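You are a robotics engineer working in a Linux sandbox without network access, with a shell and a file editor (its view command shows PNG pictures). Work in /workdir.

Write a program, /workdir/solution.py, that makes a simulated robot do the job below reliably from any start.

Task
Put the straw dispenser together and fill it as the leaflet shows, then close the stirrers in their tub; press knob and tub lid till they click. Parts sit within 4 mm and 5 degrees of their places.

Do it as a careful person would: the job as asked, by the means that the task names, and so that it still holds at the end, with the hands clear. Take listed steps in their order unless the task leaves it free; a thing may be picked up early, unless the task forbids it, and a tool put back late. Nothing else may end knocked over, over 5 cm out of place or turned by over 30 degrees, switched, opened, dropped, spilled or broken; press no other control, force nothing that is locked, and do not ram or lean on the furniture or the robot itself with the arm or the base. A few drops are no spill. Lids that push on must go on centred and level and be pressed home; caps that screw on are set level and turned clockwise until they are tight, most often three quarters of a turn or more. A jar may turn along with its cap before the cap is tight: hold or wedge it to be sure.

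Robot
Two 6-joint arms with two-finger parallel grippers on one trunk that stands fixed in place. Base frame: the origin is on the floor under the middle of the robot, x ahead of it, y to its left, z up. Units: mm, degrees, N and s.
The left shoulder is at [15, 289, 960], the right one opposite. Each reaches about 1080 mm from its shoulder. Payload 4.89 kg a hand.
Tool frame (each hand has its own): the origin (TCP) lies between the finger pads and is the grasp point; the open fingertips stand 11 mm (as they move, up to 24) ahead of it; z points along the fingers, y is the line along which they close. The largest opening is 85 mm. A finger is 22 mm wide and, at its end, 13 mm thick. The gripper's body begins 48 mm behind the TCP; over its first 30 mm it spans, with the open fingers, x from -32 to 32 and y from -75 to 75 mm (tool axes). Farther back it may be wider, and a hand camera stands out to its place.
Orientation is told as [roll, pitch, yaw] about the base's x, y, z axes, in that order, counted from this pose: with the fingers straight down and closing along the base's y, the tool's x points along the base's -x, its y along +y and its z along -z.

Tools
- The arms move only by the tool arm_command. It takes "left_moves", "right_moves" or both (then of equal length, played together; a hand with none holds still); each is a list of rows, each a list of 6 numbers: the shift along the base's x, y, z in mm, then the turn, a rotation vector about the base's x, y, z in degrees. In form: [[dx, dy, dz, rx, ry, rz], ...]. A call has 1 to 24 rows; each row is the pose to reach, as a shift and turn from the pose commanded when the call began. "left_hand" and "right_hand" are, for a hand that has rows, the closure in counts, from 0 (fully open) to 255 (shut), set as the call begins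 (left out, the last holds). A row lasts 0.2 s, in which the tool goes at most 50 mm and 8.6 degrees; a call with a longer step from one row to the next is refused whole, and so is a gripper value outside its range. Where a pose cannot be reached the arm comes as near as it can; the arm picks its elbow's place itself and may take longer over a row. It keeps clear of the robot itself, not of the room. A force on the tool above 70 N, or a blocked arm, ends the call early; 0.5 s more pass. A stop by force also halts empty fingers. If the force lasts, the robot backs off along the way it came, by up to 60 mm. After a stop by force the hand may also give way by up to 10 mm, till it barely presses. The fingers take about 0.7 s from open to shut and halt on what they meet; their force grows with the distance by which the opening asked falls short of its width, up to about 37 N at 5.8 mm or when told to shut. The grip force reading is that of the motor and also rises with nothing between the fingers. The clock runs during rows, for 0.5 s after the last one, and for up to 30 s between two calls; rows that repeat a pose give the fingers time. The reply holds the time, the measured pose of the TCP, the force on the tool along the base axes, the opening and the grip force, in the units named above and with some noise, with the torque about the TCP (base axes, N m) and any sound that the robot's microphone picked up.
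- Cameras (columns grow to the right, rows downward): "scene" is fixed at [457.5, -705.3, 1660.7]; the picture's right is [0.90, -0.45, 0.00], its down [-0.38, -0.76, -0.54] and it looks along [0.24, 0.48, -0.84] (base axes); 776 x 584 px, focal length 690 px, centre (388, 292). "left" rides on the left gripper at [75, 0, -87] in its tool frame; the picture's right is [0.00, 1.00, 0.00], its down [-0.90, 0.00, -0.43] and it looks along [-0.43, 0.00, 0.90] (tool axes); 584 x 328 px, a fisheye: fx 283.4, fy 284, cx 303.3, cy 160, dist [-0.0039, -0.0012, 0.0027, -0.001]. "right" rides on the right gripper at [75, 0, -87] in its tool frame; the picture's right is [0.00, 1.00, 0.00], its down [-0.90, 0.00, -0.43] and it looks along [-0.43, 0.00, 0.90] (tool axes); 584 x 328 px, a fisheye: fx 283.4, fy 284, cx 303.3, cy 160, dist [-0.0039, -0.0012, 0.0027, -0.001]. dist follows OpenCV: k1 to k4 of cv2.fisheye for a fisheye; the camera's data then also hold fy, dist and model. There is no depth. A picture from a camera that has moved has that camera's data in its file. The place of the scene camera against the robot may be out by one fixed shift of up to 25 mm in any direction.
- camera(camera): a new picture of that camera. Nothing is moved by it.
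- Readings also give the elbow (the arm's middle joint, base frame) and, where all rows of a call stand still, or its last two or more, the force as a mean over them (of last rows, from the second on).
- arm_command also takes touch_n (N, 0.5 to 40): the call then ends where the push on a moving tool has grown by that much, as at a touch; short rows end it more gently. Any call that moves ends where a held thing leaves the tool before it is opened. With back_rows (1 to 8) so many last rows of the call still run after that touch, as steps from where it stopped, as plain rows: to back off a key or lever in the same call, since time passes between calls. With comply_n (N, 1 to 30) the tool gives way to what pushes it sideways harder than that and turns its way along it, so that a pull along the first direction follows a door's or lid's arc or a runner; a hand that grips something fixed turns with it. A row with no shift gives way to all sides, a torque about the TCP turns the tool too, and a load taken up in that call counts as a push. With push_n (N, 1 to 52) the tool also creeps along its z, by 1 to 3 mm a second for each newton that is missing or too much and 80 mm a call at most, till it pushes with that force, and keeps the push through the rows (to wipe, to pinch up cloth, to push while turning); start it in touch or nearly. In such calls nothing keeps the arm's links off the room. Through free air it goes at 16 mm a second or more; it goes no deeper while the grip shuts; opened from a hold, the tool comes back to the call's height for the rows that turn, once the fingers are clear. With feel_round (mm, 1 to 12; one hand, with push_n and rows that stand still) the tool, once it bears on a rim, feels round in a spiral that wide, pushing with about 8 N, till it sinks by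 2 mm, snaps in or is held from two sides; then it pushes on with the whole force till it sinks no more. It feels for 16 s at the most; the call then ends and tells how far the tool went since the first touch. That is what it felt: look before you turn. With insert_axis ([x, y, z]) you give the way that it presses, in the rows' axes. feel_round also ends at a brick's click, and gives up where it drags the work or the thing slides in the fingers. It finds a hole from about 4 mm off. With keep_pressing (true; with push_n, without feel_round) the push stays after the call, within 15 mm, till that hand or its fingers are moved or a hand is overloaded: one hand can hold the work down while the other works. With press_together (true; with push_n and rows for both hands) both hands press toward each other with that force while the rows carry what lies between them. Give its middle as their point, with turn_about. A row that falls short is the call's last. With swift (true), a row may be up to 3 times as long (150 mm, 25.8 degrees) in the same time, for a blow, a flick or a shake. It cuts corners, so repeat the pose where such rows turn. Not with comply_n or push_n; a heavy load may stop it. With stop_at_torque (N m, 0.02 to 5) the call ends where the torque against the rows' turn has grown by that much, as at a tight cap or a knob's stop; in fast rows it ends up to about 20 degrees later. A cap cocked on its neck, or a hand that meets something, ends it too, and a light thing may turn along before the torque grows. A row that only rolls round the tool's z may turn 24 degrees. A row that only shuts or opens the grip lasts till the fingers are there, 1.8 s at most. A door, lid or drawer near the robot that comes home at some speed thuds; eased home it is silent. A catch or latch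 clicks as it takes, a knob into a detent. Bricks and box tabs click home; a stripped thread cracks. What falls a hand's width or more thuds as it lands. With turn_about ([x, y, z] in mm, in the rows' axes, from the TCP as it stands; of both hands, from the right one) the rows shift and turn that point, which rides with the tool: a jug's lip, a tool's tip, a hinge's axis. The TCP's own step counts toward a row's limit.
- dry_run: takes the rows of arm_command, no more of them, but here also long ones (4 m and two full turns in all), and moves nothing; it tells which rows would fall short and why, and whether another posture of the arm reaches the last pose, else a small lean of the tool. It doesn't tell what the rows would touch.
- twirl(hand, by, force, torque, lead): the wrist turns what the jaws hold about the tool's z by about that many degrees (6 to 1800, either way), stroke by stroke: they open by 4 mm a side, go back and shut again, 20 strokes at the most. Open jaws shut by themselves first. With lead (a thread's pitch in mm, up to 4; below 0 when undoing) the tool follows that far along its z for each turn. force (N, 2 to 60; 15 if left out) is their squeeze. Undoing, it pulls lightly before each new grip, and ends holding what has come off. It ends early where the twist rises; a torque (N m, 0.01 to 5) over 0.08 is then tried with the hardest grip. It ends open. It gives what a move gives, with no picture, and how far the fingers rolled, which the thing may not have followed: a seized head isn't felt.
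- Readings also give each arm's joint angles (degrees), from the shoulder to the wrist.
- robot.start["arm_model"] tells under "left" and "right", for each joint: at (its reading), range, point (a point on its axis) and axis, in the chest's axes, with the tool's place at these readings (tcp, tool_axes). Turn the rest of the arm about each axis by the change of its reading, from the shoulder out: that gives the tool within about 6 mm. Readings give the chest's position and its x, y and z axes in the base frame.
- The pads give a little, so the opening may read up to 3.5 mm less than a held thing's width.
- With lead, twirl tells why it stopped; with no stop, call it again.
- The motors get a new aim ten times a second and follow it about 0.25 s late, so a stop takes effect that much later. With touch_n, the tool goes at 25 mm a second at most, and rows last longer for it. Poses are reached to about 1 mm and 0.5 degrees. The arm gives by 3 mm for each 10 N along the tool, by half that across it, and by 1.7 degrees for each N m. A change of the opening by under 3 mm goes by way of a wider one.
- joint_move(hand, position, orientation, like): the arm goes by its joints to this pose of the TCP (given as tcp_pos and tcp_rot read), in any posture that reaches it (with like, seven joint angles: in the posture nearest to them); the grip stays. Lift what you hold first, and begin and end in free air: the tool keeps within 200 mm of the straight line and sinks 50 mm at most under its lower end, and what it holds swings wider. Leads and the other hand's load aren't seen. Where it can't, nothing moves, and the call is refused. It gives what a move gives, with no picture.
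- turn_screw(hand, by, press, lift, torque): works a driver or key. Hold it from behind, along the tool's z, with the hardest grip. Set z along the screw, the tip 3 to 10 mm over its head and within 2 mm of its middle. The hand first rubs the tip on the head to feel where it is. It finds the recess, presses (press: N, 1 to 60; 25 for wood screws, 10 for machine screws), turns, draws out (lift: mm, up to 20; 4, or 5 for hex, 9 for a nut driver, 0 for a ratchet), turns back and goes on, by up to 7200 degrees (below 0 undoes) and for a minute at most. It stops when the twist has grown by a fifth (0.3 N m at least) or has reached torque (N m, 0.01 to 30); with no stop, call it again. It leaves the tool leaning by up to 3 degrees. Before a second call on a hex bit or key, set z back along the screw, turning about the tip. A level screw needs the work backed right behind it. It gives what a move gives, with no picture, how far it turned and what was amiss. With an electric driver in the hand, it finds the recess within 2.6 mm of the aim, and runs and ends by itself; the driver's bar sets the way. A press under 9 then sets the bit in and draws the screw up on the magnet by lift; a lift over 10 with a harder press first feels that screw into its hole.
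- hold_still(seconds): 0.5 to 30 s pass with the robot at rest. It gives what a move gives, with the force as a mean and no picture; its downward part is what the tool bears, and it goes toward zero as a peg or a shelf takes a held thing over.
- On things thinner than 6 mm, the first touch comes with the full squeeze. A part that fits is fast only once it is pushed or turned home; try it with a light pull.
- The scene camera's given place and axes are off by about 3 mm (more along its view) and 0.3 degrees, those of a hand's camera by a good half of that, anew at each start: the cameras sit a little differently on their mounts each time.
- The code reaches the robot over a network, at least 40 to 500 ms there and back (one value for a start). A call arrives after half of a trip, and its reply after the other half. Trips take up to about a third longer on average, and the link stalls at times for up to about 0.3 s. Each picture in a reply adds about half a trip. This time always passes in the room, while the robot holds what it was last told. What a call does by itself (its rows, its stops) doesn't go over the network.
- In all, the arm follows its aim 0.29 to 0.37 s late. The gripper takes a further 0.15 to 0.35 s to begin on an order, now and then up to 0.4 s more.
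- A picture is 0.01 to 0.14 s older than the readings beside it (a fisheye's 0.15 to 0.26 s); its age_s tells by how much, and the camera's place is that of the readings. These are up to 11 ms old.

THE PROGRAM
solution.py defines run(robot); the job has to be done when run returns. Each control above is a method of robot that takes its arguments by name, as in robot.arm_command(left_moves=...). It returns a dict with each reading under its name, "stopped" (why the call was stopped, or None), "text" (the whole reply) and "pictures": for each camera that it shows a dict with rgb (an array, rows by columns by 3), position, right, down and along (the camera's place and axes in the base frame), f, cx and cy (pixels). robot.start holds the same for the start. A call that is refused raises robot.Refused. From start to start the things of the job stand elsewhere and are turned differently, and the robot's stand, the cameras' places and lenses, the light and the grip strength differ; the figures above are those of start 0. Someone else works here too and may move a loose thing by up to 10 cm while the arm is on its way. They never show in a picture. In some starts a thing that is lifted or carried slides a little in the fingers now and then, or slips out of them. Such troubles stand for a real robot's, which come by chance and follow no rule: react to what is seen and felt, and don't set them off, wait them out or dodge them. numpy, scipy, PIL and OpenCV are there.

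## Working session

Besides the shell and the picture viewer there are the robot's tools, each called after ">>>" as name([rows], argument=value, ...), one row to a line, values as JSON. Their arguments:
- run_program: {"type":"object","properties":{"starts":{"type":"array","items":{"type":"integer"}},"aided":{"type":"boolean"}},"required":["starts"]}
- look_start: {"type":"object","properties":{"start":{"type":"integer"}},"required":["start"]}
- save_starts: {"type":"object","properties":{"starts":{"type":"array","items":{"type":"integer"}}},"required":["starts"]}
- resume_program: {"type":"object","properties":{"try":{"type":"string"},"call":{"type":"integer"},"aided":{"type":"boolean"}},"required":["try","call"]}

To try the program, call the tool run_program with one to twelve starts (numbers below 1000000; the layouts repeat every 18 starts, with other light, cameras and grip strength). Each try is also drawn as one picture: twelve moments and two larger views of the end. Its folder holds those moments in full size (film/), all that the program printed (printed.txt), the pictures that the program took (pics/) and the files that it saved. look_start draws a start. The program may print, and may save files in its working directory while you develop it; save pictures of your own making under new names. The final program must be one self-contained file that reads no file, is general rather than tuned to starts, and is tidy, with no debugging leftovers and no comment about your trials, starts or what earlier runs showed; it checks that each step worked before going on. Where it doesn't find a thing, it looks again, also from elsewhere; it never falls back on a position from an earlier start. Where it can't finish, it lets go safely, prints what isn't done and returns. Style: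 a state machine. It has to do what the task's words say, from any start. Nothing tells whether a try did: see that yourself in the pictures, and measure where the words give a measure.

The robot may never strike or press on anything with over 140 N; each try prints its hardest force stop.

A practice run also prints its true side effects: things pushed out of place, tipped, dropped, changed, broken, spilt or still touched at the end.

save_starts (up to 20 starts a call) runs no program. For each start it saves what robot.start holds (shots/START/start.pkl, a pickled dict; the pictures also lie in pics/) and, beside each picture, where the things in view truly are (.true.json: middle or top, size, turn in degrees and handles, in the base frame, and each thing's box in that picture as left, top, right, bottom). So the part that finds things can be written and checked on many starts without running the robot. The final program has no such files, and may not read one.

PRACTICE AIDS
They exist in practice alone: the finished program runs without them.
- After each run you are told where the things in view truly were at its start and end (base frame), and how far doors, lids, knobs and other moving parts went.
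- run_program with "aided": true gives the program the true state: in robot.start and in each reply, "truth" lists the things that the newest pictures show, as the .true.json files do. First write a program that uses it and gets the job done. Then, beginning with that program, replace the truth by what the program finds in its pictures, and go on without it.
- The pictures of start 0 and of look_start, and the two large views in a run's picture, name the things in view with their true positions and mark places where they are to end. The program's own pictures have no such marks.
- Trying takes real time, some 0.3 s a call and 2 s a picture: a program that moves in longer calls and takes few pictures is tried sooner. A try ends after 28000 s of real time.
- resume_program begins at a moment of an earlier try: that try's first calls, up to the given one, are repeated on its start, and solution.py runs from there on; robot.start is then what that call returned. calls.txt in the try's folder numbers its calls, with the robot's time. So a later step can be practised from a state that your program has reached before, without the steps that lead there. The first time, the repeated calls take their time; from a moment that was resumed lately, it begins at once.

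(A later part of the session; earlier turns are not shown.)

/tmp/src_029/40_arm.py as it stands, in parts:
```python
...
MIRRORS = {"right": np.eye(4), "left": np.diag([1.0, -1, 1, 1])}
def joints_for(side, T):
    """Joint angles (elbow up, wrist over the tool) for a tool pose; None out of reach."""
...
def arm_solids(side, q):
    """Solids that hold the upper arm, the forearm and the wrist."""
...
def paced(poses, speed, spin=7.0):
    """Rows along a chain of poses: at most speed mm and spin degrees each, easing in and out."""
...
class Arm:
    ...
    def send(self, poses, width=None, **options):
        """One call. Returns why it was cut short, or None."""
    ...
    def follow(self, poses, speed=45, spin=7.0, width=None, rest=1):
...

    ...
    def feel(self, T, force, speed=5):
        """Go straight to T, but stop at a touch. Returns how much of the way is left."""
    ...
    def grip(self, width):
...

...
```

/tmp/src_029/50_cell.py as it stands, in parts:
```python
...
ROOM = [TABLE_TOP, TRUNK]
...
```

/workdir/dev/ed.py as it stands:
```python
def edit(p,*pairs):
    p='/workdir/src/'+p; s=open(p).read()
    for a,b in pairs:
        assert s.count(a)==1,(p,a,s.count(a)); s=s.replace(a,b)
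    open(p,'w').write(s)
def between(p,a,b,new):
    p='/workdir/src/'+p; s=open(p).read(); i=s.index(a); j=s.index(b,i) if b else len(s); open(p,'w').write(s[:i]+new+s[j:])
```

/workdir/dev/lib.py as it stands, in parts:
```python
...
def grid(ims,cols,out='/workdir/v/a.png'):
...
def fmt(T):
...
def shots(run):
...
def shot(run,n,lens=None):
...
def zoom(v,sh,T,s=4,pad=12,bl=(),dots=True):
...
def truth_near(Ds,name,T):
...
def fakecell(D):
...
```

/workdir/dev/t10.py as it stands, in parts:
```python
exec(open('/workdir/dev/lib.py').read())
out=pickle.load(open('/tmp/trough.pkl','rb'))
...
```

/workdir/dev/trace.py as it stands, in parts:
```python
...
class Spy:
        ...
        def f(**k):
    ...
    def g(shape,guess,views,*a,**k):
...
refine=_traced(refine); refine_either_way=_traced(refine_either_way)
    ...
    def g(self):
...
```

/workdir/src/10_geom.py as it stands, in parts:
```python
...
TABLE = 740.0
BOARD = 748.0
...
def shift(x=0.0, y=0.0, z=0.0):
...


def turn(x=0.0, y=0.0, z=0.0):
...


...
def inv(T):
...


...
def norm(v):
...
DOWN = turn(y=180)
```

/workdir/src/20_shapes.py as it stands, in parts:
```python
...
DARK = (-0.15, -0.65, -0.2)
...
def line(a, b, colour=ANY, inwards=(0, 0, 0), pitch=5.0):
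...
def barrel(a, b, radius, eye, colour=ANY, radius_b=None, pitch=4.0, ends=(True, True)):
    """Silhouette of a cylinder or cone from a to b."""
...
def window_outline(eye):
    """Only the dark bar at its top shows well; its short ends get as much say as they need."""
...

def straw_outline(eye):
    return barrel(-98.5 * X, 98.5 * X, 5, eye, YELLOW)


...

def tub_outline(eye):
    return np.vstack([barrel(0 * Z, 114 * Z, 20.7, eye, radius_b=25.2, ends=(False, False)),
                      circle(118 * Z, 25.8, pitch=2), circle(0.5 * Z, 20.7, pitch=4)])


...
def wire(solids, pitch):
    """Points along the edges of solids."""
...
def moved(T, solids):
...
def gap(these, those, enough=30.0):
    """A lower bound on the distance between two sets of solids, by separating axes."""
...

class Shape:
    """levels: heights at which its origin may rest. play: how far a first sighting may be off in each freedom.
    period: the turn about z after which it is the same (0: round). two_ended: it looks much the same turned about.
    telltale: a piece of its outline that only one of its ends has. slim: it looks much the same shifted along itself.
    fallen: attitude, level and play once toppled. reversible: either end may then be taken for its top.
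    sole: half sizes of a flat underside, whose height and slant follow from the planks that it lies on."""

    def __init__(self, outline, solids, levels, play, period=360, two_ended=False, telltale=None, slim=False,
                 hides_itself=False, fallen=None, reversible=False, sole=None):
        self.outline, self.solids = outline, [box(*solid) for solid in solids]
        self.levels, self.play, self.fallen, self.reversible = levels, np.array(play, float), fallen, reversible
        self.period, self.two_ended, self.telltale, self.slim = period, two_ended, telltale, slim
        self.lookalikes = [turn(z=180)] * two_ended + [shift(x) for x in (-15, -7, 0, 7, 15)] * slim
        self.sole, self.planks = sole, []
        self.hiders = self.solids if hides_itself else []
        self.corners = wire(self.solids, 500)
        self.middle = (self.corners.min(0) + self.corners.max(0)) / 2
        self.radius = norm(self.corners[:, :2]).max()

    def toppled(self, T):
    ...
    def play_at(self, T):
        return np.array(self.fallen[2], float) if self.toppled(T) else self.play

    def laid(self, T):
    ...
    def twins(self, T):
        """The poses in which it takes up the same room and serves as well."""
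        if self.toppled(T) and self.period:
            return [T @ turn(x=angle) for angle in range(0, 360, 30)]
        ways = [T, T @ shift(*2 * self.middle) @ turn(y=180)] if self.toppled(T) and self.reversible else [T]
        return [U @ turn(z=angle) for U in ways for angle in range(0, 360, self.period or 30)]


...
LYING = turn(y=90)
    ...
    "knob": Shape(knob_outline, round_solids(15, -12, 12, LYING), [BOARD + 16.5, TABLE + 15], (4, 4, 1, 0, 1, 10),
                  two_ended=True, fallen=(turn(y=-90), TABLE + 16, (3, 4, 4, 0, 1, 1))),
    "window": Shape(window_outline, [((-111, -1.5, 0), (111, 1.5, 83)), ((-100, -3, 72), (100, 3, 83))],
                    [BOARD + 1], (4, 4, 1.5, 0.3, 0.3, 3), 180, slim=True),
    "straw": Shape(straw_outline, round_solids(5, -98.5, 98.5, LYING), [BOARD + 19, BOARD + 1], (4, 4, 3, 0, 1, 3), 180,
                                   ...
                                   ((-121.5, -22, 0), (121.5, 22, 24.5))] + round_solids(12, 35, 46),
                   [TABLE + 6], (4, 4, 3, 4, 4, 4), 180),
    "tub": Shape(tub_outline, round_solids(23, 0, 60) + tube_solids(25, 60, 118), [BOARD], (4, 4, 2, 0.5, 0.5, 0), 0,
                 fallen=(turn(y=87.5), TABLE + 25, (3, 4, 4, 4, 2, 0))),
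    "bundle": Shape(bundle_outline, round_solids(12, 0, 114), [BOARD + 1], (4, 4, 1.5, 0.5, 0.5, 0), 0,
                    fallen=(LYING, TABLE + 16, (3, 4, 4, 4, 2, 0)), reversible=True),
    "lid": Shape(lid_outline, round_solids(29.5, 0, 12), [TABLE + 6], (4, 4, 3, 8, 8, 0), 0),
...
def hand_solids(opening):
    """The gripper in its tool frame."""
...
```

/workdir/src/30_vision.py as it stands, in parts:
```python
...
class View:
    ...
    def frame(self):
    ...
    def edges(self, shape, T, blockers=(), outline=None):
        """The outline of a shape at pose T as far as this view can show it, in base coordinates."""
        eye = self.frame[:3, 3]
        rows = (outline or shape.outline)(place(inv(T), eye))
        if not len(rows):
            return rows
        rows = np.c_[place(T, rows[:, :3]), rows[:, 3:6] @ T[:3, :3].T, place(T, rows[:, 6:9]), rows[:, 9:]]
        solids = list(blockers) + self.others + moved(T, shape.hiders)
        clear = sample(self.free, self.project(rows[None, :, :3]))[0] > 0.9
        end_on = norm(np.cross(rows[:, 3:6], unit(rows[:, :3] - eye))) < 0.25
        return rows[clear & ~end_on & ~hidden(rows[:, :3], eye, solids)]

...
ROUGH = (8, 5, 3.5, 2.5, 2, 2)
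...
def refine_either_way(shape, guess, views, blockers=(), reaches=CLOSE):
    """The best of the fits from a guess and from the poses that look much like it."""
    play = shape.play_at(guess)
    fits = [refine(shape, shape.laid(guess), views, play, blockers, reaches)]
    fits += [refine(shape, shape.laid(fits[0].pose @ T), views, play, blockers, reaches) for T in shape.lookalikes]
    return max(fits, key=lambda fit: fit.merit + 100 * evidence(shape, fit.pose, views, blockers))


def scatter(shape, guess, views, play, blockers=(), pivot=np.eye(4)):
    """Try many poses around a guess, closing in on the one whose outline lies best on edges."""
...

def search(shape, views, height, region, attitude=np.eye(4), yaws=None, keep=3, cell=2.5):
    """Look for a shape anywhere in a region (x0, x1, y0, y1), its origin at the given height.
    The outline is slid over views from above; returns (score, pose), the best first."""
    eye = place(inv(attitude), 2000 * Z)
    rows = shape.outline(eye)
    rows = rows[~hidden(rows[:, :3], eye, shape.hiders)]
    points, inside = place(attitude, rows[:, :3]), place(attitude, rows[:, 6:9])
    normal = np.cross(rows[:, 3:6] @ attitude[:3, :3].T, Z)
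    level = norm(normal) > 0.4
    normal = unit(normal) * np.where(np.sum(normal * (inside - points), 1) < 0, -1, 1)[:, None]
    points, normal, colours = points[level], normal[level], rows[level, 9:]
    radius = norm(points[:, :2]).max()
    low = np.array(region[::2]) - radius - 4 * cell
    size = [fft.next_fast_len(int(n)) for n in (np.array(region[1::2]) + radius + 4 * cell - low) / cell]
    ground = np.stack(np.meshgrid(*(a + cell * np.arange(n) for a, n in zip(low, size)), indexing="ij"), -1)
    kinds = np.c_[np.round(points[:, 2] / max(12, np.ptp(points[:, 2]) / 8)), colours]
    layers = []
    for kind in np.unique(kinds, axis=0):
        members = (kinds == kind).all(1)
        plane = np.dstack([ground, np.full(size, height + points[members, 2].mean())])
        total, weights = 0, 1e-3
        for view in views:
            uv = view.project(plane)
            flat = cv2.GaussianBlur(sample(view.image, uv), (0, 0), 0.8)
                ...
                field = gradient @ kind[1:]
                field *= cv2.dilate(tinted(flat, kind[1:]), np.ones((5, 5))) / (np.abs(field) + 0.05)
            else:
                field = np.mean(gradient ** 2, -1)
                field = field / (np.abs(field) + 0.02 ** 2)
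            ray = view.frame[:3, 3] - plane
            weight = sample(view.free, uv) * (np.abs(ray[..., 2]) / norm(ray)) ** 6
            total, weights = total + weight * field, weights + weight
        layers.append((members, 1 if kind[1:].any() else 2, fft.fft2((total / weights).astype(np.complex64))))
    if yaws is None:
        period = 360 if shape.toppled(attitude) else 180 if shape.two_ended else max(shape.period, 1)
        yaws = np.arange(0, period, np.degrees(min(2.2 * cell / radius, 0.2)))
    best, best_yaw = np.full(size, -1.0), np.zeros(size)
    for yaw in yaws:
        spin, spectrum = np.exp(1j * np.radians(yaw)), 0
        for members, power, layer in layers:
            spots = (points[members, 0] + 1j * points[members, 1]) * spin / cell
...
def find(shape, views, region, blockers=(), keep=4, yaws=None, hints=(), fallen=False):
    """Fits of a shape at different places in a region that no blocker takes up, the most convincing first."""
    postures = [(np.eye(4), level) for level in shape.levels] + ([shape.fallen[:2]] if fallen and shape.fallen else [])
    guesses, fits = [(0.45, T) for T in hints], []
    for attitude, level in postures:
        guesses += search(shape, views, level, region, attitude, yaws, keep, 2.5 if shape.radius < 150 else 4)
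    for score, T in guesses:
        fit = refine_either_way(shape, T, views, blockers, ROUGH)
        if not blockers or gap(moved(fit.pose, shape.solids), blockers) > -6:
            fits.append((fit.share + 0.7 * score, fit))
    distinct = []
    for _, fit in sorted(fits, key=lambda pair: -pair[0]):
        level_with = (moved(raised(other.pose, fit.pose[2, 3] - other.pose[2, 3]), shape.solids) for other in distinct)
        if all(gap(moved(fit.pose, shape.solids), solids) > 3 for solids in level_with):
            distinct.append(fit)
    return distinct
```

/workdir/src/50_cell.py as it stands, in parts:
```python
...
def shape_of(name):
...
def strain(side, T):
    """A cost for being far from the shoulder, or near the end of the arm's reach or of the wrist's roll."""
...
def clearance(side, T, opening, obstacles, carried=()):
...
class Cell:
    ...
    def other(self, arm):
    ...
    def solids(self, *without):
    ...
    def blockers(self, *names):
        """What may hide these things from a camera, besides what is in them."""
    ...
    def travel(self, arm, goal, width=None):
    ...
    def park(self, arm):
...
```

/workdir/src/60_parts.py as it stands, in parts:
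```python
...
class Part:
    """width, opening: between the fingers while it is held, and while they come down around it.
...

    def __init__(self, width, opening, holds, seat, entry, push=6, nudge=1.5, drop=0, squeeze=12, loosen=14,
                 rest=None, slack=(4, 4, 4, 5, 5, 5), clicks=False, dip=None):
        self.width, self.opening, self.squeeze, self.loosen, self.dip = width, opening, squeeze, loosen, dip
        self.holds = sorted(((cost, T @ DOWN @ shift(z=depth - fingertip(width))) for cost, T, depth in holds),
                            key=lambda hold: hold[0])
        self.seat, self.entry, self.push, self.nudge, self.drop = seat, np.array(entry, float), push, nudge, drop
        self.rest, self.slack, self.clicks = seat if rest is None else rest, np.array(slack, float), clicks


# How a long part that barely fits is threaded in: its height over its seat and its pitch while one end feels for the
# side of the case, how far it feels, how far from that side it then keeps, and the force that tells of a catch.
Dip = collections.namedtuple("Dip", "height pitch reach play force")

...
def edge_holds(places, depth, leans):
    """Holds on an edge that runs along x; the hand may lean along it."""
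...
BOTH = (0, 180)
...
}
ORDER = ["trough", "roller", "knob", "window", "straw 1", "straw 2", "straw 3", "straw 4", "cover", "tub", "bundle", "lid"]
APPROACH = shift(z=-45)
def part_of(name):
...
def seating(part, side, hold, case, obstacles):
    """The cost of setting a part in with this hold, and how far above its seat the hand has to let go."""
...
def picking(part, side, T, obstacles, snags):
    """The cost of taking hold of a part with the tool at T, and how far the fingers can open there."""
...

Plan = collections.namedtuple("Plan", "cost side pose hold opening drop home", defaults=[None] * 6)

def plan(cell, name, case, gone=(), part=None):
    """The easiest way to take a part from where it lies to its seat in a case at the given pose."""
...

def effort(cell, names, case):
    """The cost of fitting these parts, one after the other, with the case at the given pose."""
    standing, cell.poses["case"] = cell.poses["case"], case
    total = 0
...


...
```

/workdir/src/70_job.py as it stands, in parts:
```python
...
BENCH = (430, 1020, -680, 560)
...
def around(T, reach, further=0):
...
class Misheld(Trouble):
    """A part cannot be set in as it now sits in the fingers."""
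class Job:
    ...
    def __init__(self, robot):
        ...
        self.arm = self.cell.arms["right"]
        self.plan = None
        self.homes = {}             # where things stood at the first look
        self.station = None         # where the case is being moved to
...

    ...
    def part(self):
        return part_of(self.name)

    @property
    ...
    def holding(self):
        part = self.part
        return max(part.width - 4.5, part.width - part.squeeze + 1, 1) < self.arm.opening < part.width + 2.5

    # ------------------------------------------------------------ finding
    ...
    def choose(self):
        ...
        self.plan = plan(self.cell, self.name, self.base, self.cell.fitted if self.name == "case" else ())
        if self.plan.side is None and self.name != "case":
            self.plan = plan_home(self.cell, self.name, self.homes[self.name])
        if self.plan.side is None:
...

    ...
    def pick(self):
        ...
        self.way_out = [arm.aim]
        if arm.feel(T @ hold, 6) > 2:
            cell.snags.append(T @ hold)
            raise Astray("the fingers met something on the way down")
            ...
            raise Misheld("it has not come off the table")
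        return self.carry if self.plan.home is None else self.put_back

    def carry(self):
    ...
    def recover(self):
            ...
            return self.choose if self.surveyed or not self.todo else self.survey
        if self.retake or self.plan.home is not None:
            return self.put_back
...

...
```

View /workdir/v/a.png

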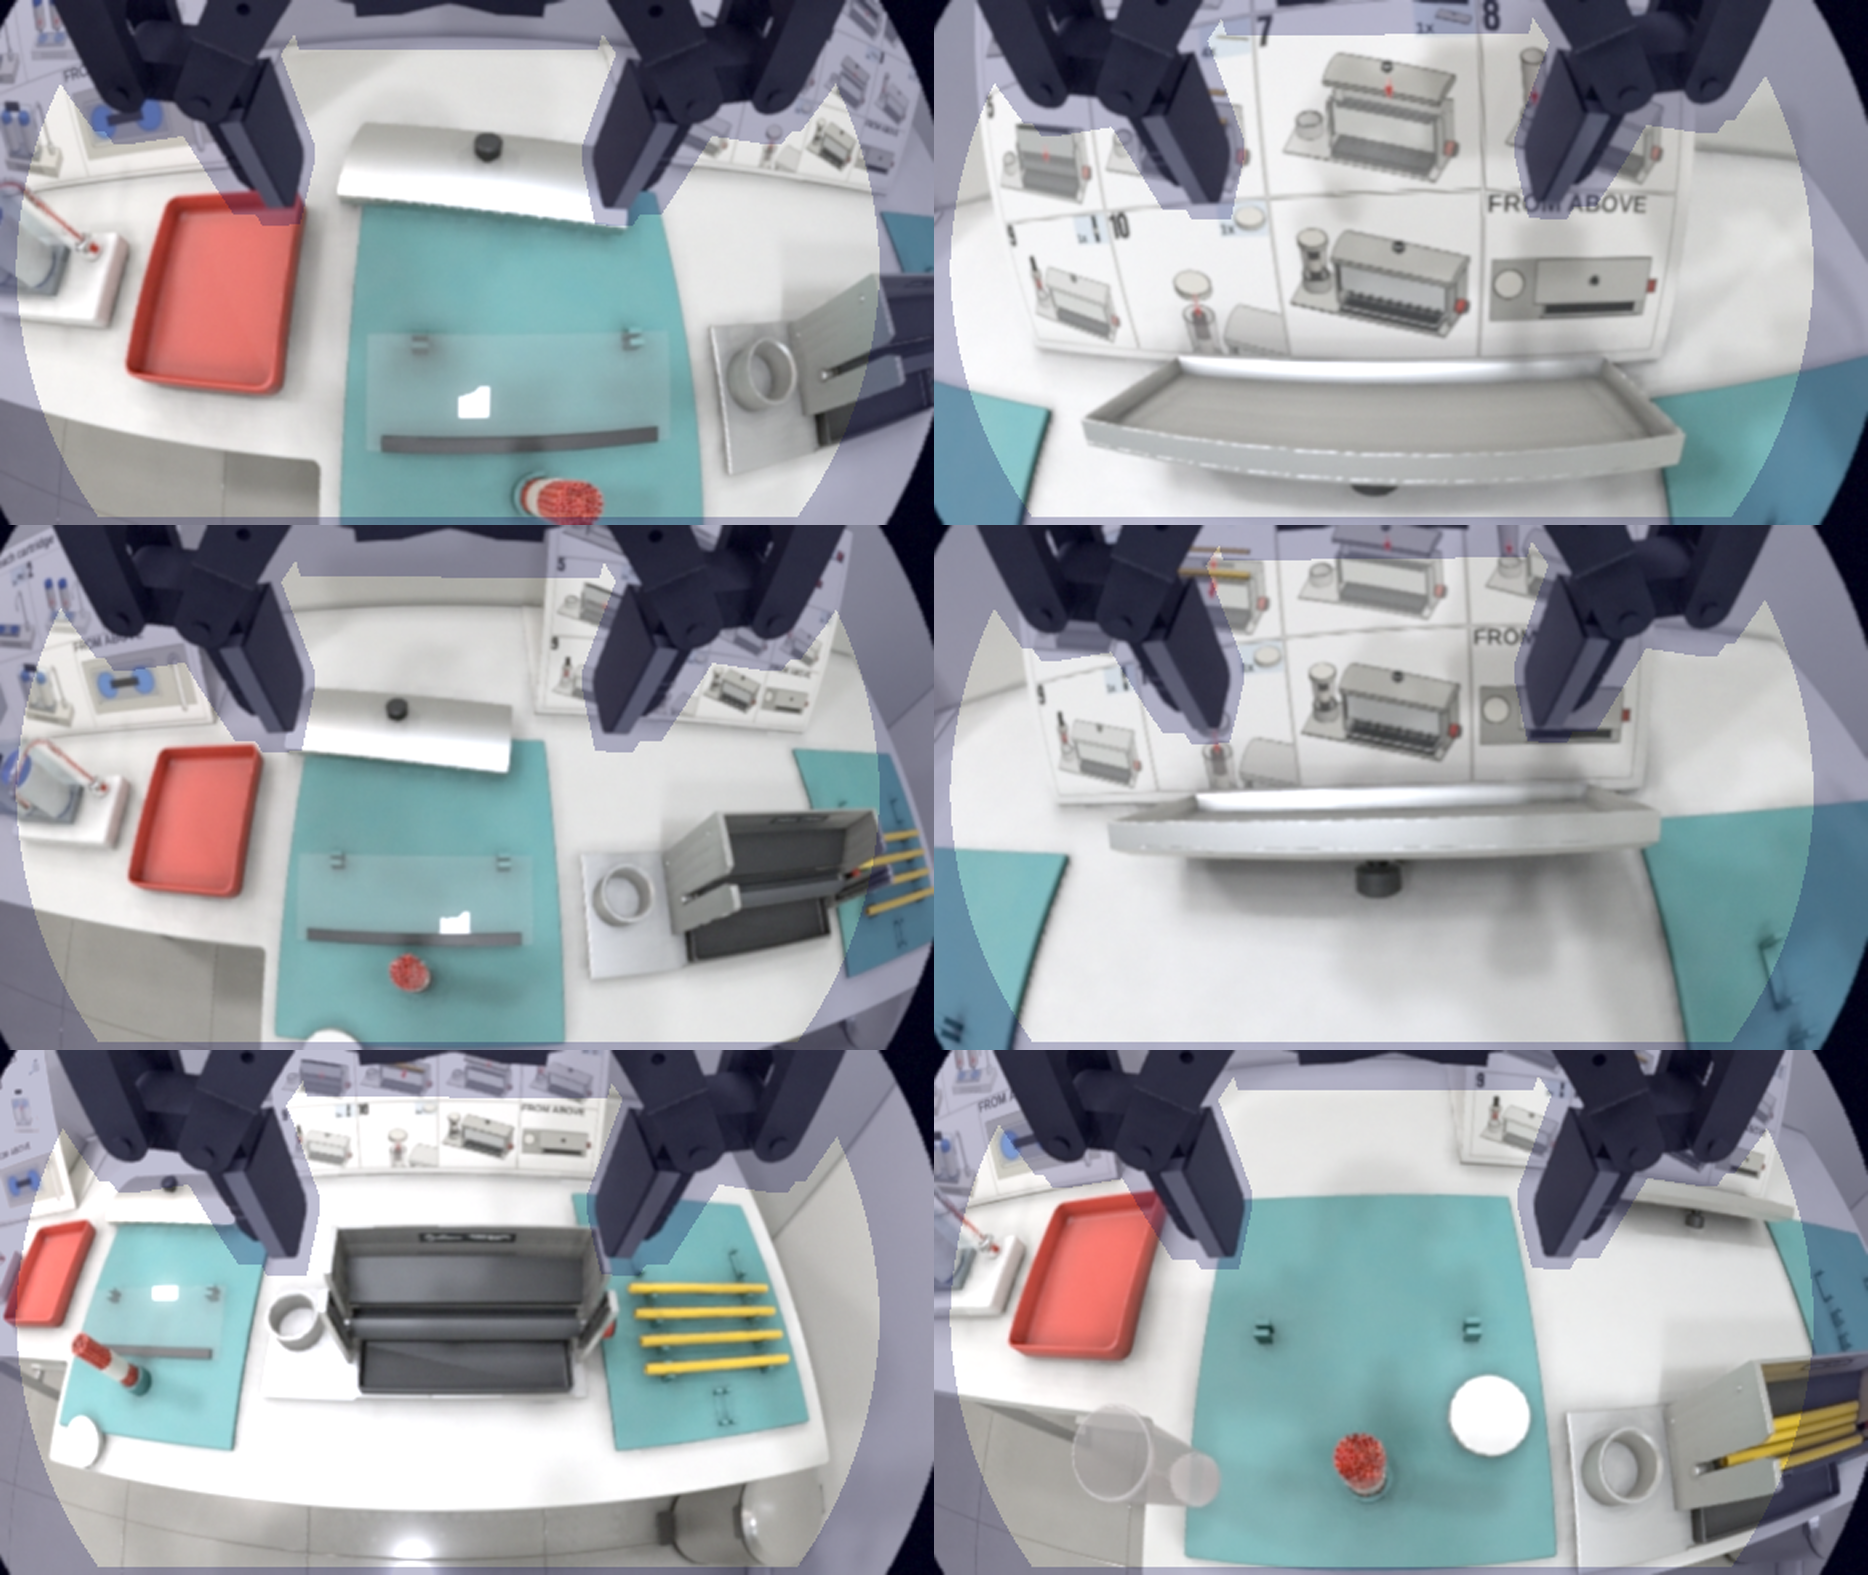

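```bash
cd /workdir; mkdir -p /tmp/src_030; cp src/*.py /tmp/src_030/; cat > /tmp/e.py <<'E'
exec(open('/workdir/dev/ed.py').read())
edit('20_shapes.py',
('''def straw_outline(eye):''','''def pane_outline(eye):
    """The window lying down, when its clear pane shows faintly."""
    corners = [(-111, 0, 72), (-111, 0, 0), (111, 0, 0), (111, 0, 72)]
    return np.vstack([window_outline(eye)] + [line(a, b, pitch=4) for a, b in zip(corners, corners[1:])])


def straw_outline(eye):'''),
('''def tub_outline(eye):''','''def hollow_outline(eye):
    """The cover overturned."""
    edges = [barrel(35 * Z, 46 * Z, 11.8, eye, DARK, pitch=1.5)] if abs(eye[1]) > -1.3 * eye[2] else []
    for side in (1, -1):
        edges += [line([-121, 46 * side, z], [121, 46 * side, z]) for z in ((0, 11.5) if abs(eye[1]) > 70 else (0,))]
        edges.append(line([121.5 * side, -46, 0], [121.5 * side, 46, 0], pitch=2))
    return np.vstack(edges)


def tub_outline(eye):'''),
('''class Shape:
''','''# How a thing may lie once it has toppled: pairs of attitude and level, its play then, its outline if that differs,
# and the turns that then leave it as good as it was.
Fallen = collections.namedtuple("Fallen", "postures play outline turns", defaults=[None, [np.eye(4)]])


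class Shape:
'''),
('''    fallen: attitude, level and play once toppled. reversible: either end may then be taken for its top.
''',''),
("fallen=None, reversible=False, sole=None):","fallen=None, sole=None):"),
("self.levels, self.play, self.fallen, self.reversible = levels, np.array(play, float), fallen, reversible","self.levels, self.play, self.fallen = levels, np.array(play, float), fallen"),
('''        return np.array(self.fallen[2], float) if self.toppled(T) else self.play
''','''        return np.array(self.fallen.play, float) if self.toppled(T) else self.play

    def outline_at(self, T):
        return self.toppled(T) and self.fallen.outline or self.outline
'''),
('''        if self.toppled(T) and self.period:
            return [T @ turn(x=angle) for angle in range(0, 360, 30)]
        ways = [T, T @ shift(*2 * self.middle) @ turn(y=180)] if self.toppled(T) and self.reversible else [T]
''','''        ways = [T @ U for U in self.fallen.turns] if self.toppled(T) else [T]
'''),
('''two_ended=True, fallen=(turn(y=-90), TABLE + 16, (3, 4, 4, 0, 1, 1))),''',
'''two_ended=True, fallen=Fallen([(turn(y=-90), TABLE + 16)], (3, 4, 4, 0, 1, 1),
                                                turns=[turn(x=angle) for angle in range(0, 360, 30)])),'''),
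('''[BOARD + 1], (4, 4, 1.5, 0.3, 0.3, 3), 180, slim=True),''','''[BOARD + 1], (4, 4, 1.5, 0.3, 0.3, 3), 180, slim=True,
                    fallen=Fallen([(turn(x=90), BOARD), (turn(x=103), BOARD + 21), (turn(x=75), BOARD + 1)],
                                  (4, 4, 4, 4, 3, 2), pane_outline)),'''),
('''[TABLE + 6], (4, 4, 3, 4, 4, 4), 180),''','''[TABLE + 6], (4, 4, 3, 4, 4, 4), 180,
                   fallen=Fallen([(turn(x=137), TABLE + 45), (turn(x=180), TABLE + 50)], (4, 4, 4, 5, 3, 3), hollow_outline)),'''),
("fallen=(turn(y=87.5), TABLE + 25, (3, 4, 4, 4, 2, 0))),","fallen=Fallen([(turn(y=87.5), TABLE + 25)], (3, 4, 4, 4, 2, 0))),"),
("fallen=(LYING, TABLE + 16, (3, 4, 4, 4, 2, 0)), reversible=True),","fallen=Fallen([(LYING, TABLE + 16)], (3, 4, 4, 4, 2, 0), turns=[np.eye(4), shift(z=114) @ DOWN])),"))
edit('30_vision.py',("(outline or shape.outline)(place","(outline or shape.outline_at(T))(place"),
("    rows = shape.outline(eye)\n","    rows = shape.outline_at(attitude)(eye)\n"),
("([shape.fallen[:2]] if fallen and shape.fallen else [])","(shape.fallen.postures if fallen and shape.fallen else [])"))
edit('60_parts.py',
('''    def __init__(self, width, opening, holds, seat, entry, push=6,''','''    def __init__(self, width, opening, holds, seat=None, entry=Z, push=6,'''),
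('''ORDER = [''','''# Holds by which a fallen part is taken up as it lies, to be passed to the other hand.
RESCUES = {
    "window": Part(83, 85, [(abs(x), shift(x, 0, 41.5) @ turn(x=90) @ turn(z=yaw), -3)
                            for x in (-60, -40, -20, 20, 40, 60) for yaw in BOTH]),
    "cover": Part(2, 22, [(cost, turn(x=180) @ T, depth) for cost, T, depth in
                          edge_holds([(abs(x), (x, 45, 0), BOTH) for x in (-25, 0, 25)], 10, (0, -15, 15, -30, 30))]),
}
SIDLE = shift(z=89) @ turn(x=-12) @ shift(z=-84)        # from a hold across the window to where one finger is beside its bar
MEETING = shift(600, 0, 1040)
ORDER = ['''),
('''"cost side pose hold opening drop home", defaults=[None] * 6)''','''"cost side pose hold opening drop home then", defaults=[None] * 7)'''),
('''def effort(cell''','''def meeting(shape, take, side, hold, obstacles):
    """The easiest pose of a part in mid-air at which the taking hand and this one can both hold it."""
    options = []
    for spin in Rotation.random(1200, random_state=0).as_rotvec(degrees=True):
        T = MEETING @ turn(*spin) @ shift(*-shape.middle)
        tools = {take.side: T @ take.hold, side: T @ hold, }
        if all(U[2, 2] < 0.15 and joints_for(hand, U) is not None for hand, U in tools.items()):
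            options.append((sum(strain(hand, U) + abs(joints_for(hand, U)[4] - 90) / 3 for hand, U in tools.items()), T))
    for cost, T in sorted(options, key=lambda option: option[0]):
        giver = moved(T @ take.hold, hand_solids(85)[10:]) + arm_solids(take.side, joints_for(take.side, T @ take.hold))
        if gap(giver, obstacles) > 25 and all(clearance(side, U, 50, obstacles + giver) > 25
                                               for U in (T @ hold, T @ hold @ APPROACH @ APPROACH)):
            return cost, T
    return np.inf, None


def plan_handover(cell, name):
    """A way for one hand to take up a fallen part, and then for the other to take it from there to its seat."""
    part, rescue, shape = part_of(name), RESCUES[name], shape_of(name)
    obstacles, takes, pairs = cell.solids(name) + ROOM, [], []
    for (cost, hold), side, T in itertools.product(rescue.holds, MIRRORS, shape.twins(cell.poses[name])):
        ways = [picking(rescue, side, T @ U @ hold, obstacles, cell.snags) for U in [np.eye(4)] + [SIDLE] * (name == "window")]
        if all(opening == rescue.opening for _, opening in ways):
            takes.append(Plan(cost + max(ways)[0], side, T, hold, rescue.opening))
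    for (cost, hold), side in itertools.product(part.holds, MIRRORS):
        seat_cost, drop = seating(part, side, hold, cell.poses["case"], obstacles)
        hand = moved(hold, hand_solids(part.opening))
        pairs += [(take.cost + cost + seat_cost, take, Plan(cost + seat_cost, side, None, hold, part.opening, drop))
                  for take in takes if take.side != side and seat_cost < np.inf
                  and gap(moved(take.hold, hand_solids(rescue.opening)), hand) > 12]
    for _, take, then in sorted(pairs, key=lambda pair: pair[0])[:12]:
        cost, T = meeting(shape, take, then.side, then.hold, obstacles)
        if cost < np.inf:
            return take._replace(then=then._replace(pose=T))
    return Plan(np.inf)


def effort(cell'''))
edit('70_job.py',
('''        return part_of(self.name)
''','''        return RESCUES[self.name] if self.plan.then else part_of(self.name)
'''),
("        self.plan = None\n","        self.plan = Plan(np.inf)\n"),
('''        if self.plan.side is None and self.name != "case":
''','''        if self.plan.side is None and self.name in RESCUES:
            self.plan = plan_handover(self.cell, self.name)
        if self.plan.side is None and self.name != "case":
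'''),
('''        if arm.feel(T @ hold, 6) > 2:
''','''        if (self.sidle(T) if part is RESCUES["window"] else arm.feel(T @ hold, 6)) > 2:
'''),
('''        return self.carry if self.plan.home is None else self.put_back
''','''        return self.hand_over if self.plan.then else self.carry if self.plan.home is None else self.put_back

    def sidle(self, T):
        """A lying window all but fills the open fingers: one goes down beside its bar and nudges it, and only then
        the other swings down past its far edge. Returns by how much the first one was held up."""
        arm, start, down, outwards = self.arm, T @ SIDLE @ self.plan.hold, T[:3, 1], T[:3, 2]
        arm.follow([shift(*-20 * down) @ start], 10)
        short = arm.feel(shift(*9 * down) @ start, 3, 2) - 6
        arm.feel(shift(*-0.8 * down - 7 * outwards) @ arm.aim, 5, 2)
        tip = arm.aim @ inv(self.plan.hold) @ shift(0, -3, 84)
        arm.send(paced([arm.aim, tip @ turn(x=14) @ inv(tip) @ arm.aim], 2, 1.5), touch_n=3)
        return short

    def hand_over(self):
        """Hold the part out, and take it the usual way with the other hand."""
        cell, giver, taker, then = self.cell, self.arm, self.cell.other(self.arm), self.plan.then
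        part, first = part_of(self.name), self.plan
        cell.park(taker)
        cell.travel(giver, then.pose @ giver.grasp)
        cell.travel(taker, then.pose @ then.hold @ APPROACH, then.opening)
        taker.feel(then.pose @ then.hold, 4)
        taker.grip(part.width - part.squeeze)
        if not part.fills(taker.opening):
            taker.grip(then.opening)
            taker.follow([taker.aim @ APPROACH], 10)
            raise Misheld("the other hand has missed it")
        giver.load, taker.load, taker.grasp = None, self.name, inv(then.pose) @ taker.aim
        self.arm, self.plan, self.watched = taker, then._replace(pose=first.pose), False
        giver.grip(first.opening)
        giver.follow([giver.aim @ APPROACH @ APPROACH], 10)
        return self.carry
'''),
('''        part = self.part
        return max(part.width - 4.5, part.width - part.squeeze + 1, 1) < self.arm.opening < part.width + 2.5
''','''        return self.part.fills(self.arm.opening)
'''),
("        if self.retake or self.plan.home is not None:","        if self.retake or self.plan.then or self.plan.home is not None:"))
edit('60_parts.py',('''np.array(slack, float), clicks
''','''np.array(slack, float), clicks

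    def fills(self, opening):
        """Whether fingers that have shut to this opening have it between them."""
        return max(self.width - 4.5, self.width - self.squeeze + 1, 0.35 * self.width) < opening < self.width + 2.5
'''))
E
python3 /tmp/e.py; cat > dev/q.py <<'E'
exec(open('/workdir/dev/lib.py').read())
import time
ims=[]
for run,name,after in(('025_start46','window',122),('025_start52','cover',308)):
    S=shots(run); ns=[n for n in sorted(S) if n>after]; g=[]
    for n in ns:
        if S[n]['state']!='survey' or len(g)==13: break
        g.append(n)
    V=[shot(run,n)[0] for n in g]; D=S[g[0]]; cell=fakecell(D); cell.snags=[]; sh=cell.shape(name); t0=time.time()
    R=find(sh,V,around(cell.poses['board 2'],230,60),cell.blockers(name),4,None,[cell.poses[name]])
    F=find(sh,V,BENCH,cell.blockers(name),4,None,[cell.poses[name]],True)
    print(run,len(g),[round(float(f.share),2) for f in R[:2]],[(fmt(f.pose),round(float(f.share),2)) for f in F[:3]],truth_near([S[n] for n in g],name,F[0].pose),round(time.time()-t0))
    cell.poses[name]=F[0].pose; t0=time.time(); print(plan(cell,name,cell.poses['case']).cost); p=plan_handover(cell,name); print(p.cost,p.side,round(time.time()-t0))
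    if p.side: print(fmt(p.hold@DOWN),fmt(p.pose@p.hold@DOWN),fmt(p.then.hold@DOWN),fmt(p.then.pose),joints_for(p.side,p.then.pose@p.hold),joints_for(p.then.side,p.then.pose@p.then.hold))
    V.sort(key=lambda v:-len(v.edges(sh,F[0].pose))/norm(v.frame[:3,3]-F[0].pose[:3,3])); ims+=[zoom(v,sh,F[0].pose,3,20) for v in V[:2]]
grid(ims,2)
E
python3 dev/q.py; grep -h -A8 "== pick cover" runs/029_start6[4-7]/trace.txt | grep -E " [lr]7 " | cut -c1-110
```

```text
025_start46 13 [0.32, 0.23] [('[551.5 549.4 749.1|0.0 -0.0 69.1]', 0.38), ('[794.7 309.2 750.4|0.2 -0.4 -88.0]', 0.01), ('[620.3 -524.7 749.0|0.0 0.0 0.0]', 0.0)] [ 201.53 -235.4   -30.64] 66
inf
inf None 0
025_start52 13 [0.33] [('[579.8 -368.3 781.2|139.6 -0.1 -89.8]', 0.52), ('[860.5 -345.9 786.4|-177.8 -1.2 90.4]', 0.4), ('[917.0 -68.4 749.2|6.7 0.4 92.1]', 0.44)] [348.08 304.39   0.33] 24
inf
5.368503112599455 right 1
[-0.0 -45.0 -14.3|180.0 0.0 0.0] [554.9 -368.3 821.3|40.4 0.1 90.2] [-0.0 -0.0 55.6|0.0 -0.0 90.0] [617.0 -15.5 1038.9|86.5 -40.1 -130.0] [  6.06  59.85  42.1    7.92  41.71 127.14] [ 15.9   33.32 124.18 244.52  63.64  38.81]
  237 t556 l7 [-395.1 207.2 40.6|-2.8 -1.1 -8.2] F[ 0.7 -0.7 -0.7] M[ 1  1 -3] o24.0 g27.3
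  241 t537 l7 [235.6 238.7 41.7|-1.7 -0.1 58.8] F[-0.3 -0.8 -0.9] M[1 0 0] o23.9 g33.0
  306 t736 l7 [-375.0 22.0 42.7|1.6 0.2 7.4] F[ 0.9  0.4 -1.9] M[-1  0  3] o23.9 g35.8
  243 t521 l7 [-214.5 298.6 40.9|1.4 0.2 -45.0] F[ 0.6 -0.4 -1.6] M[ 2  0 -1] o23.7 g25.0
```

View /workdir/v/a.png

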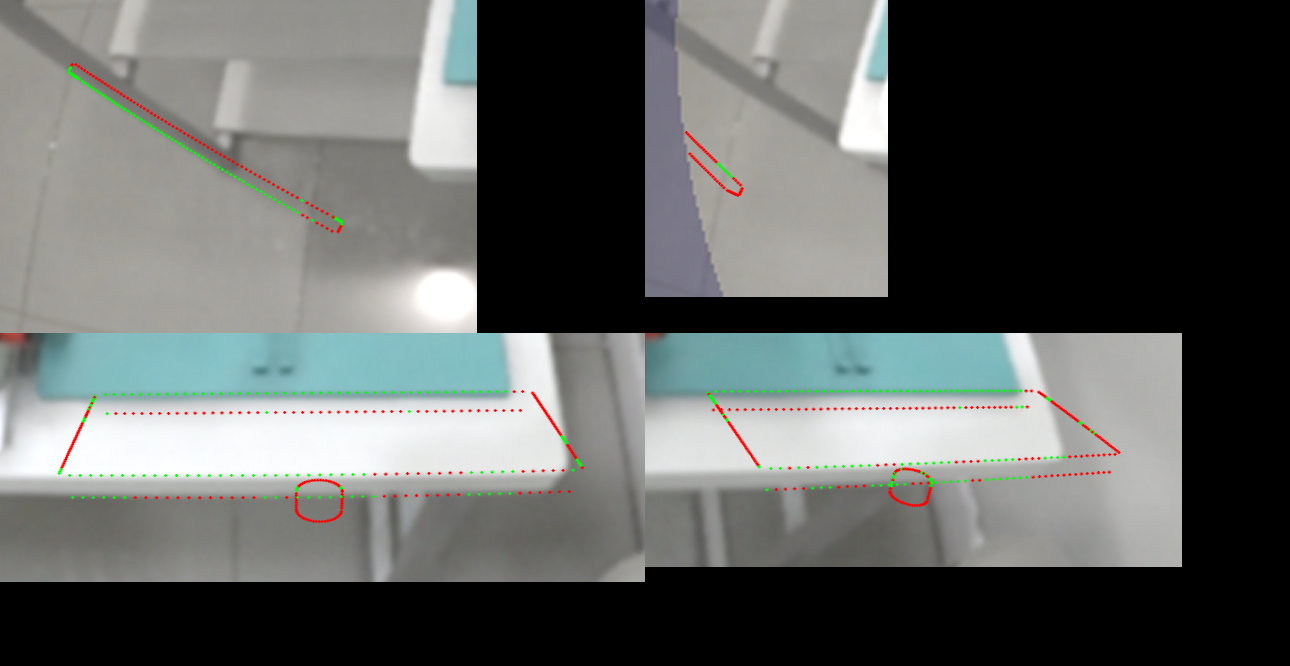

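```bash
cd /workdir; cat > dev/t11.py <<'E'
exec(open('/workdir/dev/lib.py').read())
import time
def fell(run,name,after):
    S=shots(run); g=[]
    for n in [n for n in sorted(S) if n>after]:
        if S[n]['state']!='survey' or len(g)==13: break
        g.append(n)
    cell=fakecell(S[g[0]]); cell.snags=[]
    return cell,[shot(run,n)[0] for n in g],[S[n] for n in g]
FELL=[('025_start46','window',122,shift(753,314,760)@turn(z=-90)@turn(x=103)@shift(z=-41.5)),('025_start52','cover',308,shift(913,-64,764)@turn(z=89)@turn(x=-137)@shift(z=-23))]
E
cat > dev/q.py <<'E'
exec(open('/workdir/dev/t11.py').read())
ims=[]
for run,name,after,T in FELL:
    cell,V,Ds=fell(run,name,after); sh=cell.shape(name); bl=cell.blockers(name)
    f=refine(sh,T,V,sh.play_at(T),bl,ROUGH); print(run,fmt(T),fmt(f.pose),f.share,truth_near(Ds,name,f.pose),gap(moved(f.pose,sh.solids),bl))
    for att,lev in sh.fallen.postures: print([(round(float(s),2),fmt(U)) for s,U in search(sh,V,lev,around(T,100),att,None,2)])
    V.sort(key=lambda v:-len(v.edges(sh,f.pose))/norm(v.frame[:3,3]-f.pose[:3,3])); ims+=[zoom(v,sh,f.pose,3,20) for v in V[:4]]
grid(ims,2)
E
python3 dev/q.py
```

```text
025_start46 [793.4 314.0 769.3|103.0 0.0 -90.0] [793.7 313.5 768.3|102.8 -0.5 -90.6] 0.8977322392008573 [-0.23  0.13  0.94] -10.136613190551113
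[(0.46, '[795.7 311.2 748.0|90.0 0.0 -91.5]'), (0.3, '[813.2 413.7 748.0|90.0 0.0 179.0]')]
[(0.57, '[794.1 314.6 769.0|103.0 0.0 -89.6]'), (0.25, '[891.6 322.1 769.0|103.0 0.0 -96.9]')]
[(0.39, '[791.9 312.4 749.0|75.0 0.0 -91.5]'), (0.25, '[711.9 312.4 749.0|75.0 0.0 90.3]')]
025_start52 [928.7 -64.3 780.8|-137.0 0.0 89.0] [928.2 -64.5 781.7|-138.7 -0.3 89.3] 0.7408072094361742 [-0.    0.27 -0.42] 5.304208489600413
[(0.55, '[985.5 -100.0 785.0|137.0 0.0 90.3]'), (0.47, '[918.0 -67.5 785.0|137.0 0.0 -94.3]')]
[(0.37, '[999.4 -101.0 790.0|-180.0 0.0 -86.9]'), (0.3, '[954.4 -101.0 790.0|-180.0 0.0 -91.8]')]
```

View /workdir/v/a.png

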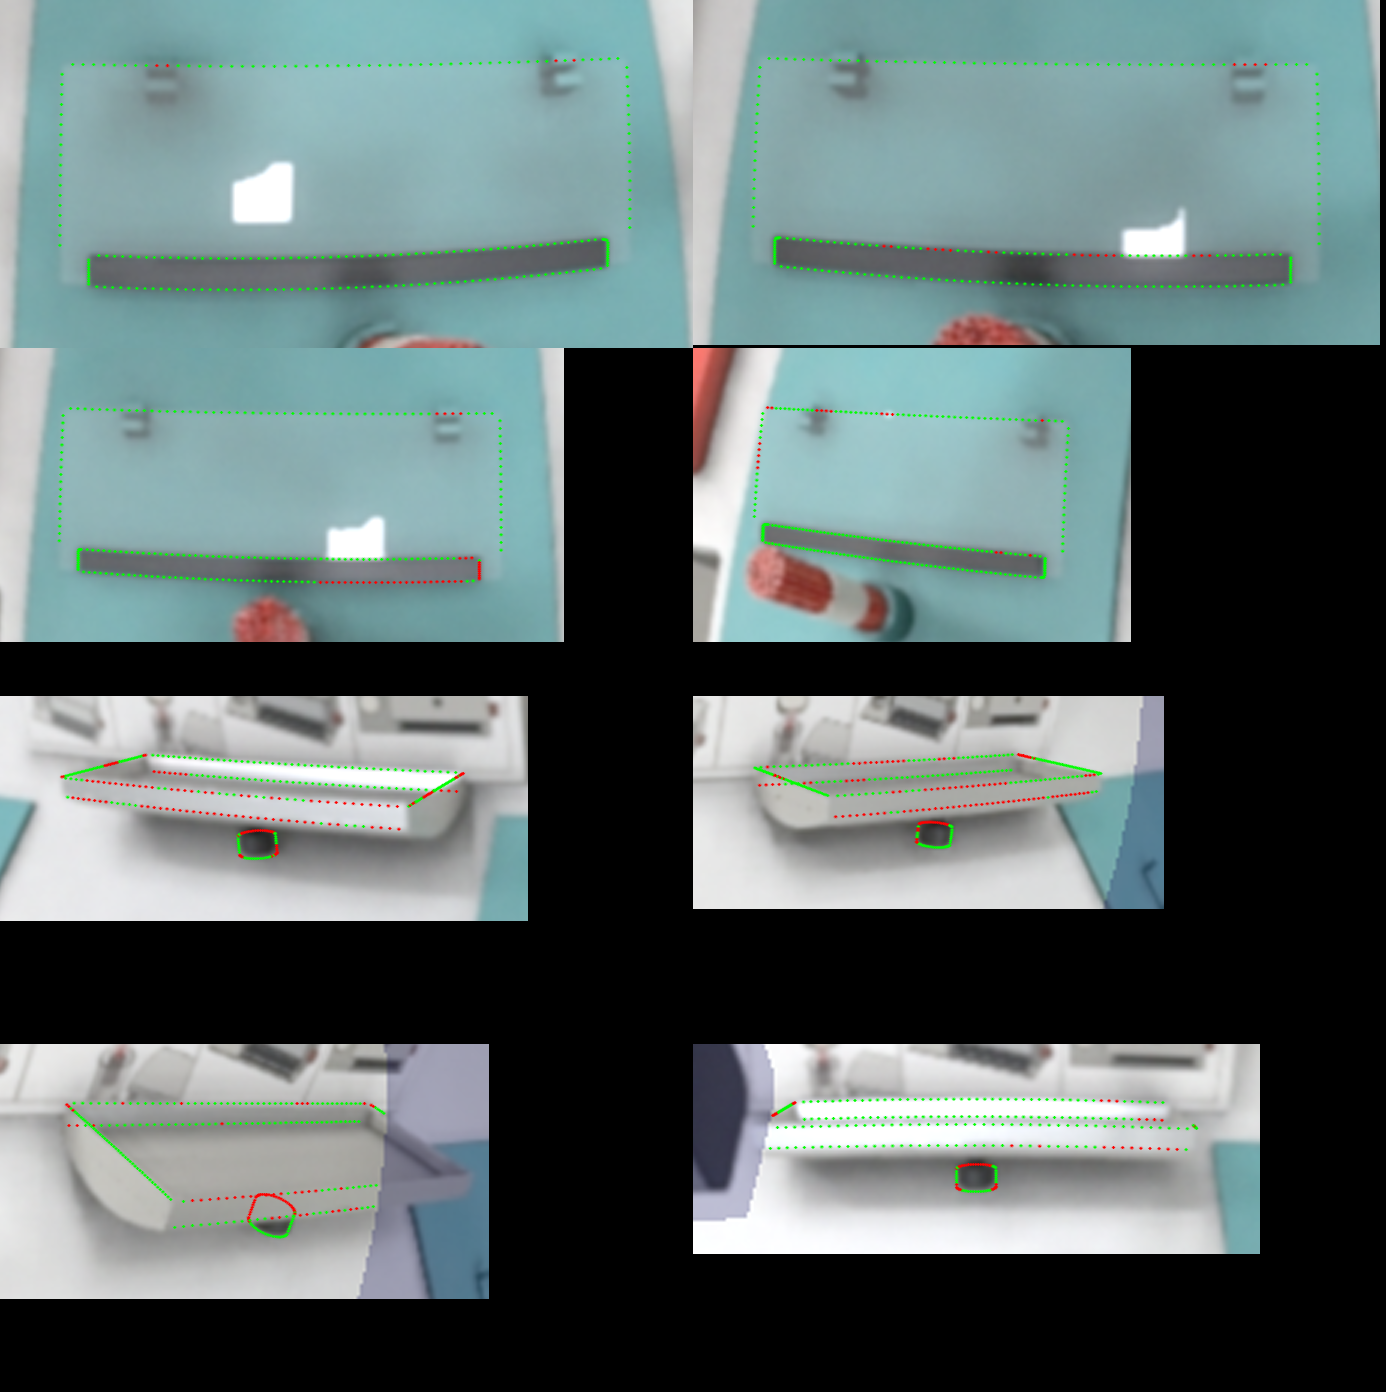

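```bash
cd /workdir; cat > /tmp/e.py <<'E'
exec(open('/workdir/dev/ed.py').read())
edit('30_vision.py',
('''    return max(fits, key=lambda fit: fit.merit + 100''','''    if shape.toppled(guess):
        fits.append(refine(shape, scatter(shape, guess, views, 1.5 * play, blockers), views, play, blockers))
    return max(fits, key=lambda fit: fit.merit + 100'''),
("def search(shape, views, height, region, attitude=np.eye(4), yaws=None, keep=3, cell=2.5):","def search(shape, views, height, region, blockers, attitude, yaws, keep):"),
('''    radius = norm(points[:, :2]).max()
''','''    radius, cell = norm(points[:, :2]).max(), 2.5 if shape.radius < 150 else 4
'''),
('''    kinds = np.c_[''','''    free = np.ones(size, np.uint8)
    for corners in (wire([solid], 500) for solid in blockers):
        if corners[:, 2].max() > BOARD + 4:
            cv2.fillConvexPoly(free, cv2.convexHull(((corners[:, :2] - low) / cell).astype(np.int32)[:, ::-1]), 0)
    kinds = np.c_['''),
("fft.fft2((total / weights)","fft.fft2((free * total / weights)"),
("search(shape, views, level, region, attitude, yaws, keep, 2.5 if shape.radius < 150 else 4)","search(shape, views, level, region, blockers, attitude, yaws, keep)"))
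E
python3 /tmp/e.py; cat > dev/q.py <<'E'
exec(open('/workdir/dev/t11.py').read())
for run,name,after,T in FELL:
    cell,V,Ds=fell(run,name,after); sh=cell.shape(name); bl=cell.blockers(name); t0=time.time()
    print({n:round(gap(moved(T,sh.solids),moved(U,shape_of(n).solids))) for n,U in cell.poses.items()},fmt(cell.poses['board 2']))
    for att,lev in sh.fallen.postures: print([(round(float(s),2),fmt(U)) for s,U in search(sh,V,lev,BENCH,bl,att,None,4)])
    F=find(sh,V,BENCH,cell.blockers(name),4,None,[cell.poses[name]],True)
    print(run,[(fmt(f.pose),round(float(f.share),2)) for f in F[:3]],truth_near(Ds,name,F[0].pose),round(time.time()-t0))
E
python3 dev/q.py
```

```text
{'board 1': 30, 'board 2': -13, 'case': 30, 'leaflet': 30, 'straw 1': 30, 'straw 2': 30, 'straw 3': 30, 'straw 4': 30, 'cover': 30, 'tub': -12, 'bundle': 20, 'lid': 30, 'window': -4} [776.2 309.0 740.0|-0.0 -0.0 179.7]
[(0.39, '[797.2 309.7 748.0|90.0 0.0 -91.5]'), (0.38, '[639.7 289.7 748.0|90.0 0.0 89.5]'), (0.33, '[754.7 -587.8 748.0|90.0 0.0 179.0]'), (0.32, '[814.7 417.2 748.0|90.0 0.0 179.0]')]
[(0.49, '[793.1 313.1 769.0|103.0 0.0 -89.6]'), (0.39, '[640.6 313.1 769.0|103.0 0.0 90.1]'), (0.31, '[813.1 415.6 769.0|103.0 0.0 -179.8]'), (0.26, '[965.6 -586.9 769.0|103.0 0.0 -179.8]')]
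[(0.36, '[748.4 -584.1 749.0|75.0 0.0 -179.3]'), (0.36, '[813.4 330.9 749.0|75.0 0.0 83.0]'), (0.35, '[743.4 -504.1 749.0|75.0 0.0 0.0]'), (0.34, '[960.9 315.9 749.0|75.0 0.0 -98.8]')]
025_start46 [('[640.7 283.6 748.8|89.6 -2.4 90.1]', 0.52), ('[818.8 335.7 741.4|77.2 0.3 82.1]', 0.4), ('[551.5 549.4 749.1|0.0 -0.0 69.1]', 0.38)] [70.83 30.34 10.97] 72
{'board 1': 24, 'board 2': 30, 'leaflet': 4, 'tub': 30, 'bundle': 30, 'lid': 30, 'case': 30, 'cover': 30} [757.9 285.0 740.0|-0.0 0.0 0.4]
[(0.55, '[579.3 -365.7 785.0|137.0 0.0 -89.2]'), (0.46, '[921.8 -65.7 785.0|137.0 0.0 -91.7]'), (0.42, '[736.8 -423.2 785.0|137.0 0.0 0.0]'), (0.41, '[706.8 -510.7 785.0|137.0 0.0 -179.5]')]
[(0.5, '[855.8 -344.2 790.0|180.0 0.0 90.2]'), (0.5, '[950.8 -369.2 790.0|180.0 0.0 87.8]'), (0.45, '[860.8 290.8 790.0|180.0 0.0 90.2]'), (0.43, '[778.3 -419.2 790.0|180.0 0.0 0.0]')]
025_start52 [('[927.4 -64.5 782.3|138.6 0.2 -90.8]', 0.74), ('[579.8 -368.3 781.2|139.6 -0.1 -89.8]', 0.52), ('[860.5 -345.9 786.4|-177.8 -1.2 90.4]', 0.4)] [ 0.82  0.22 -1.02] 43
```

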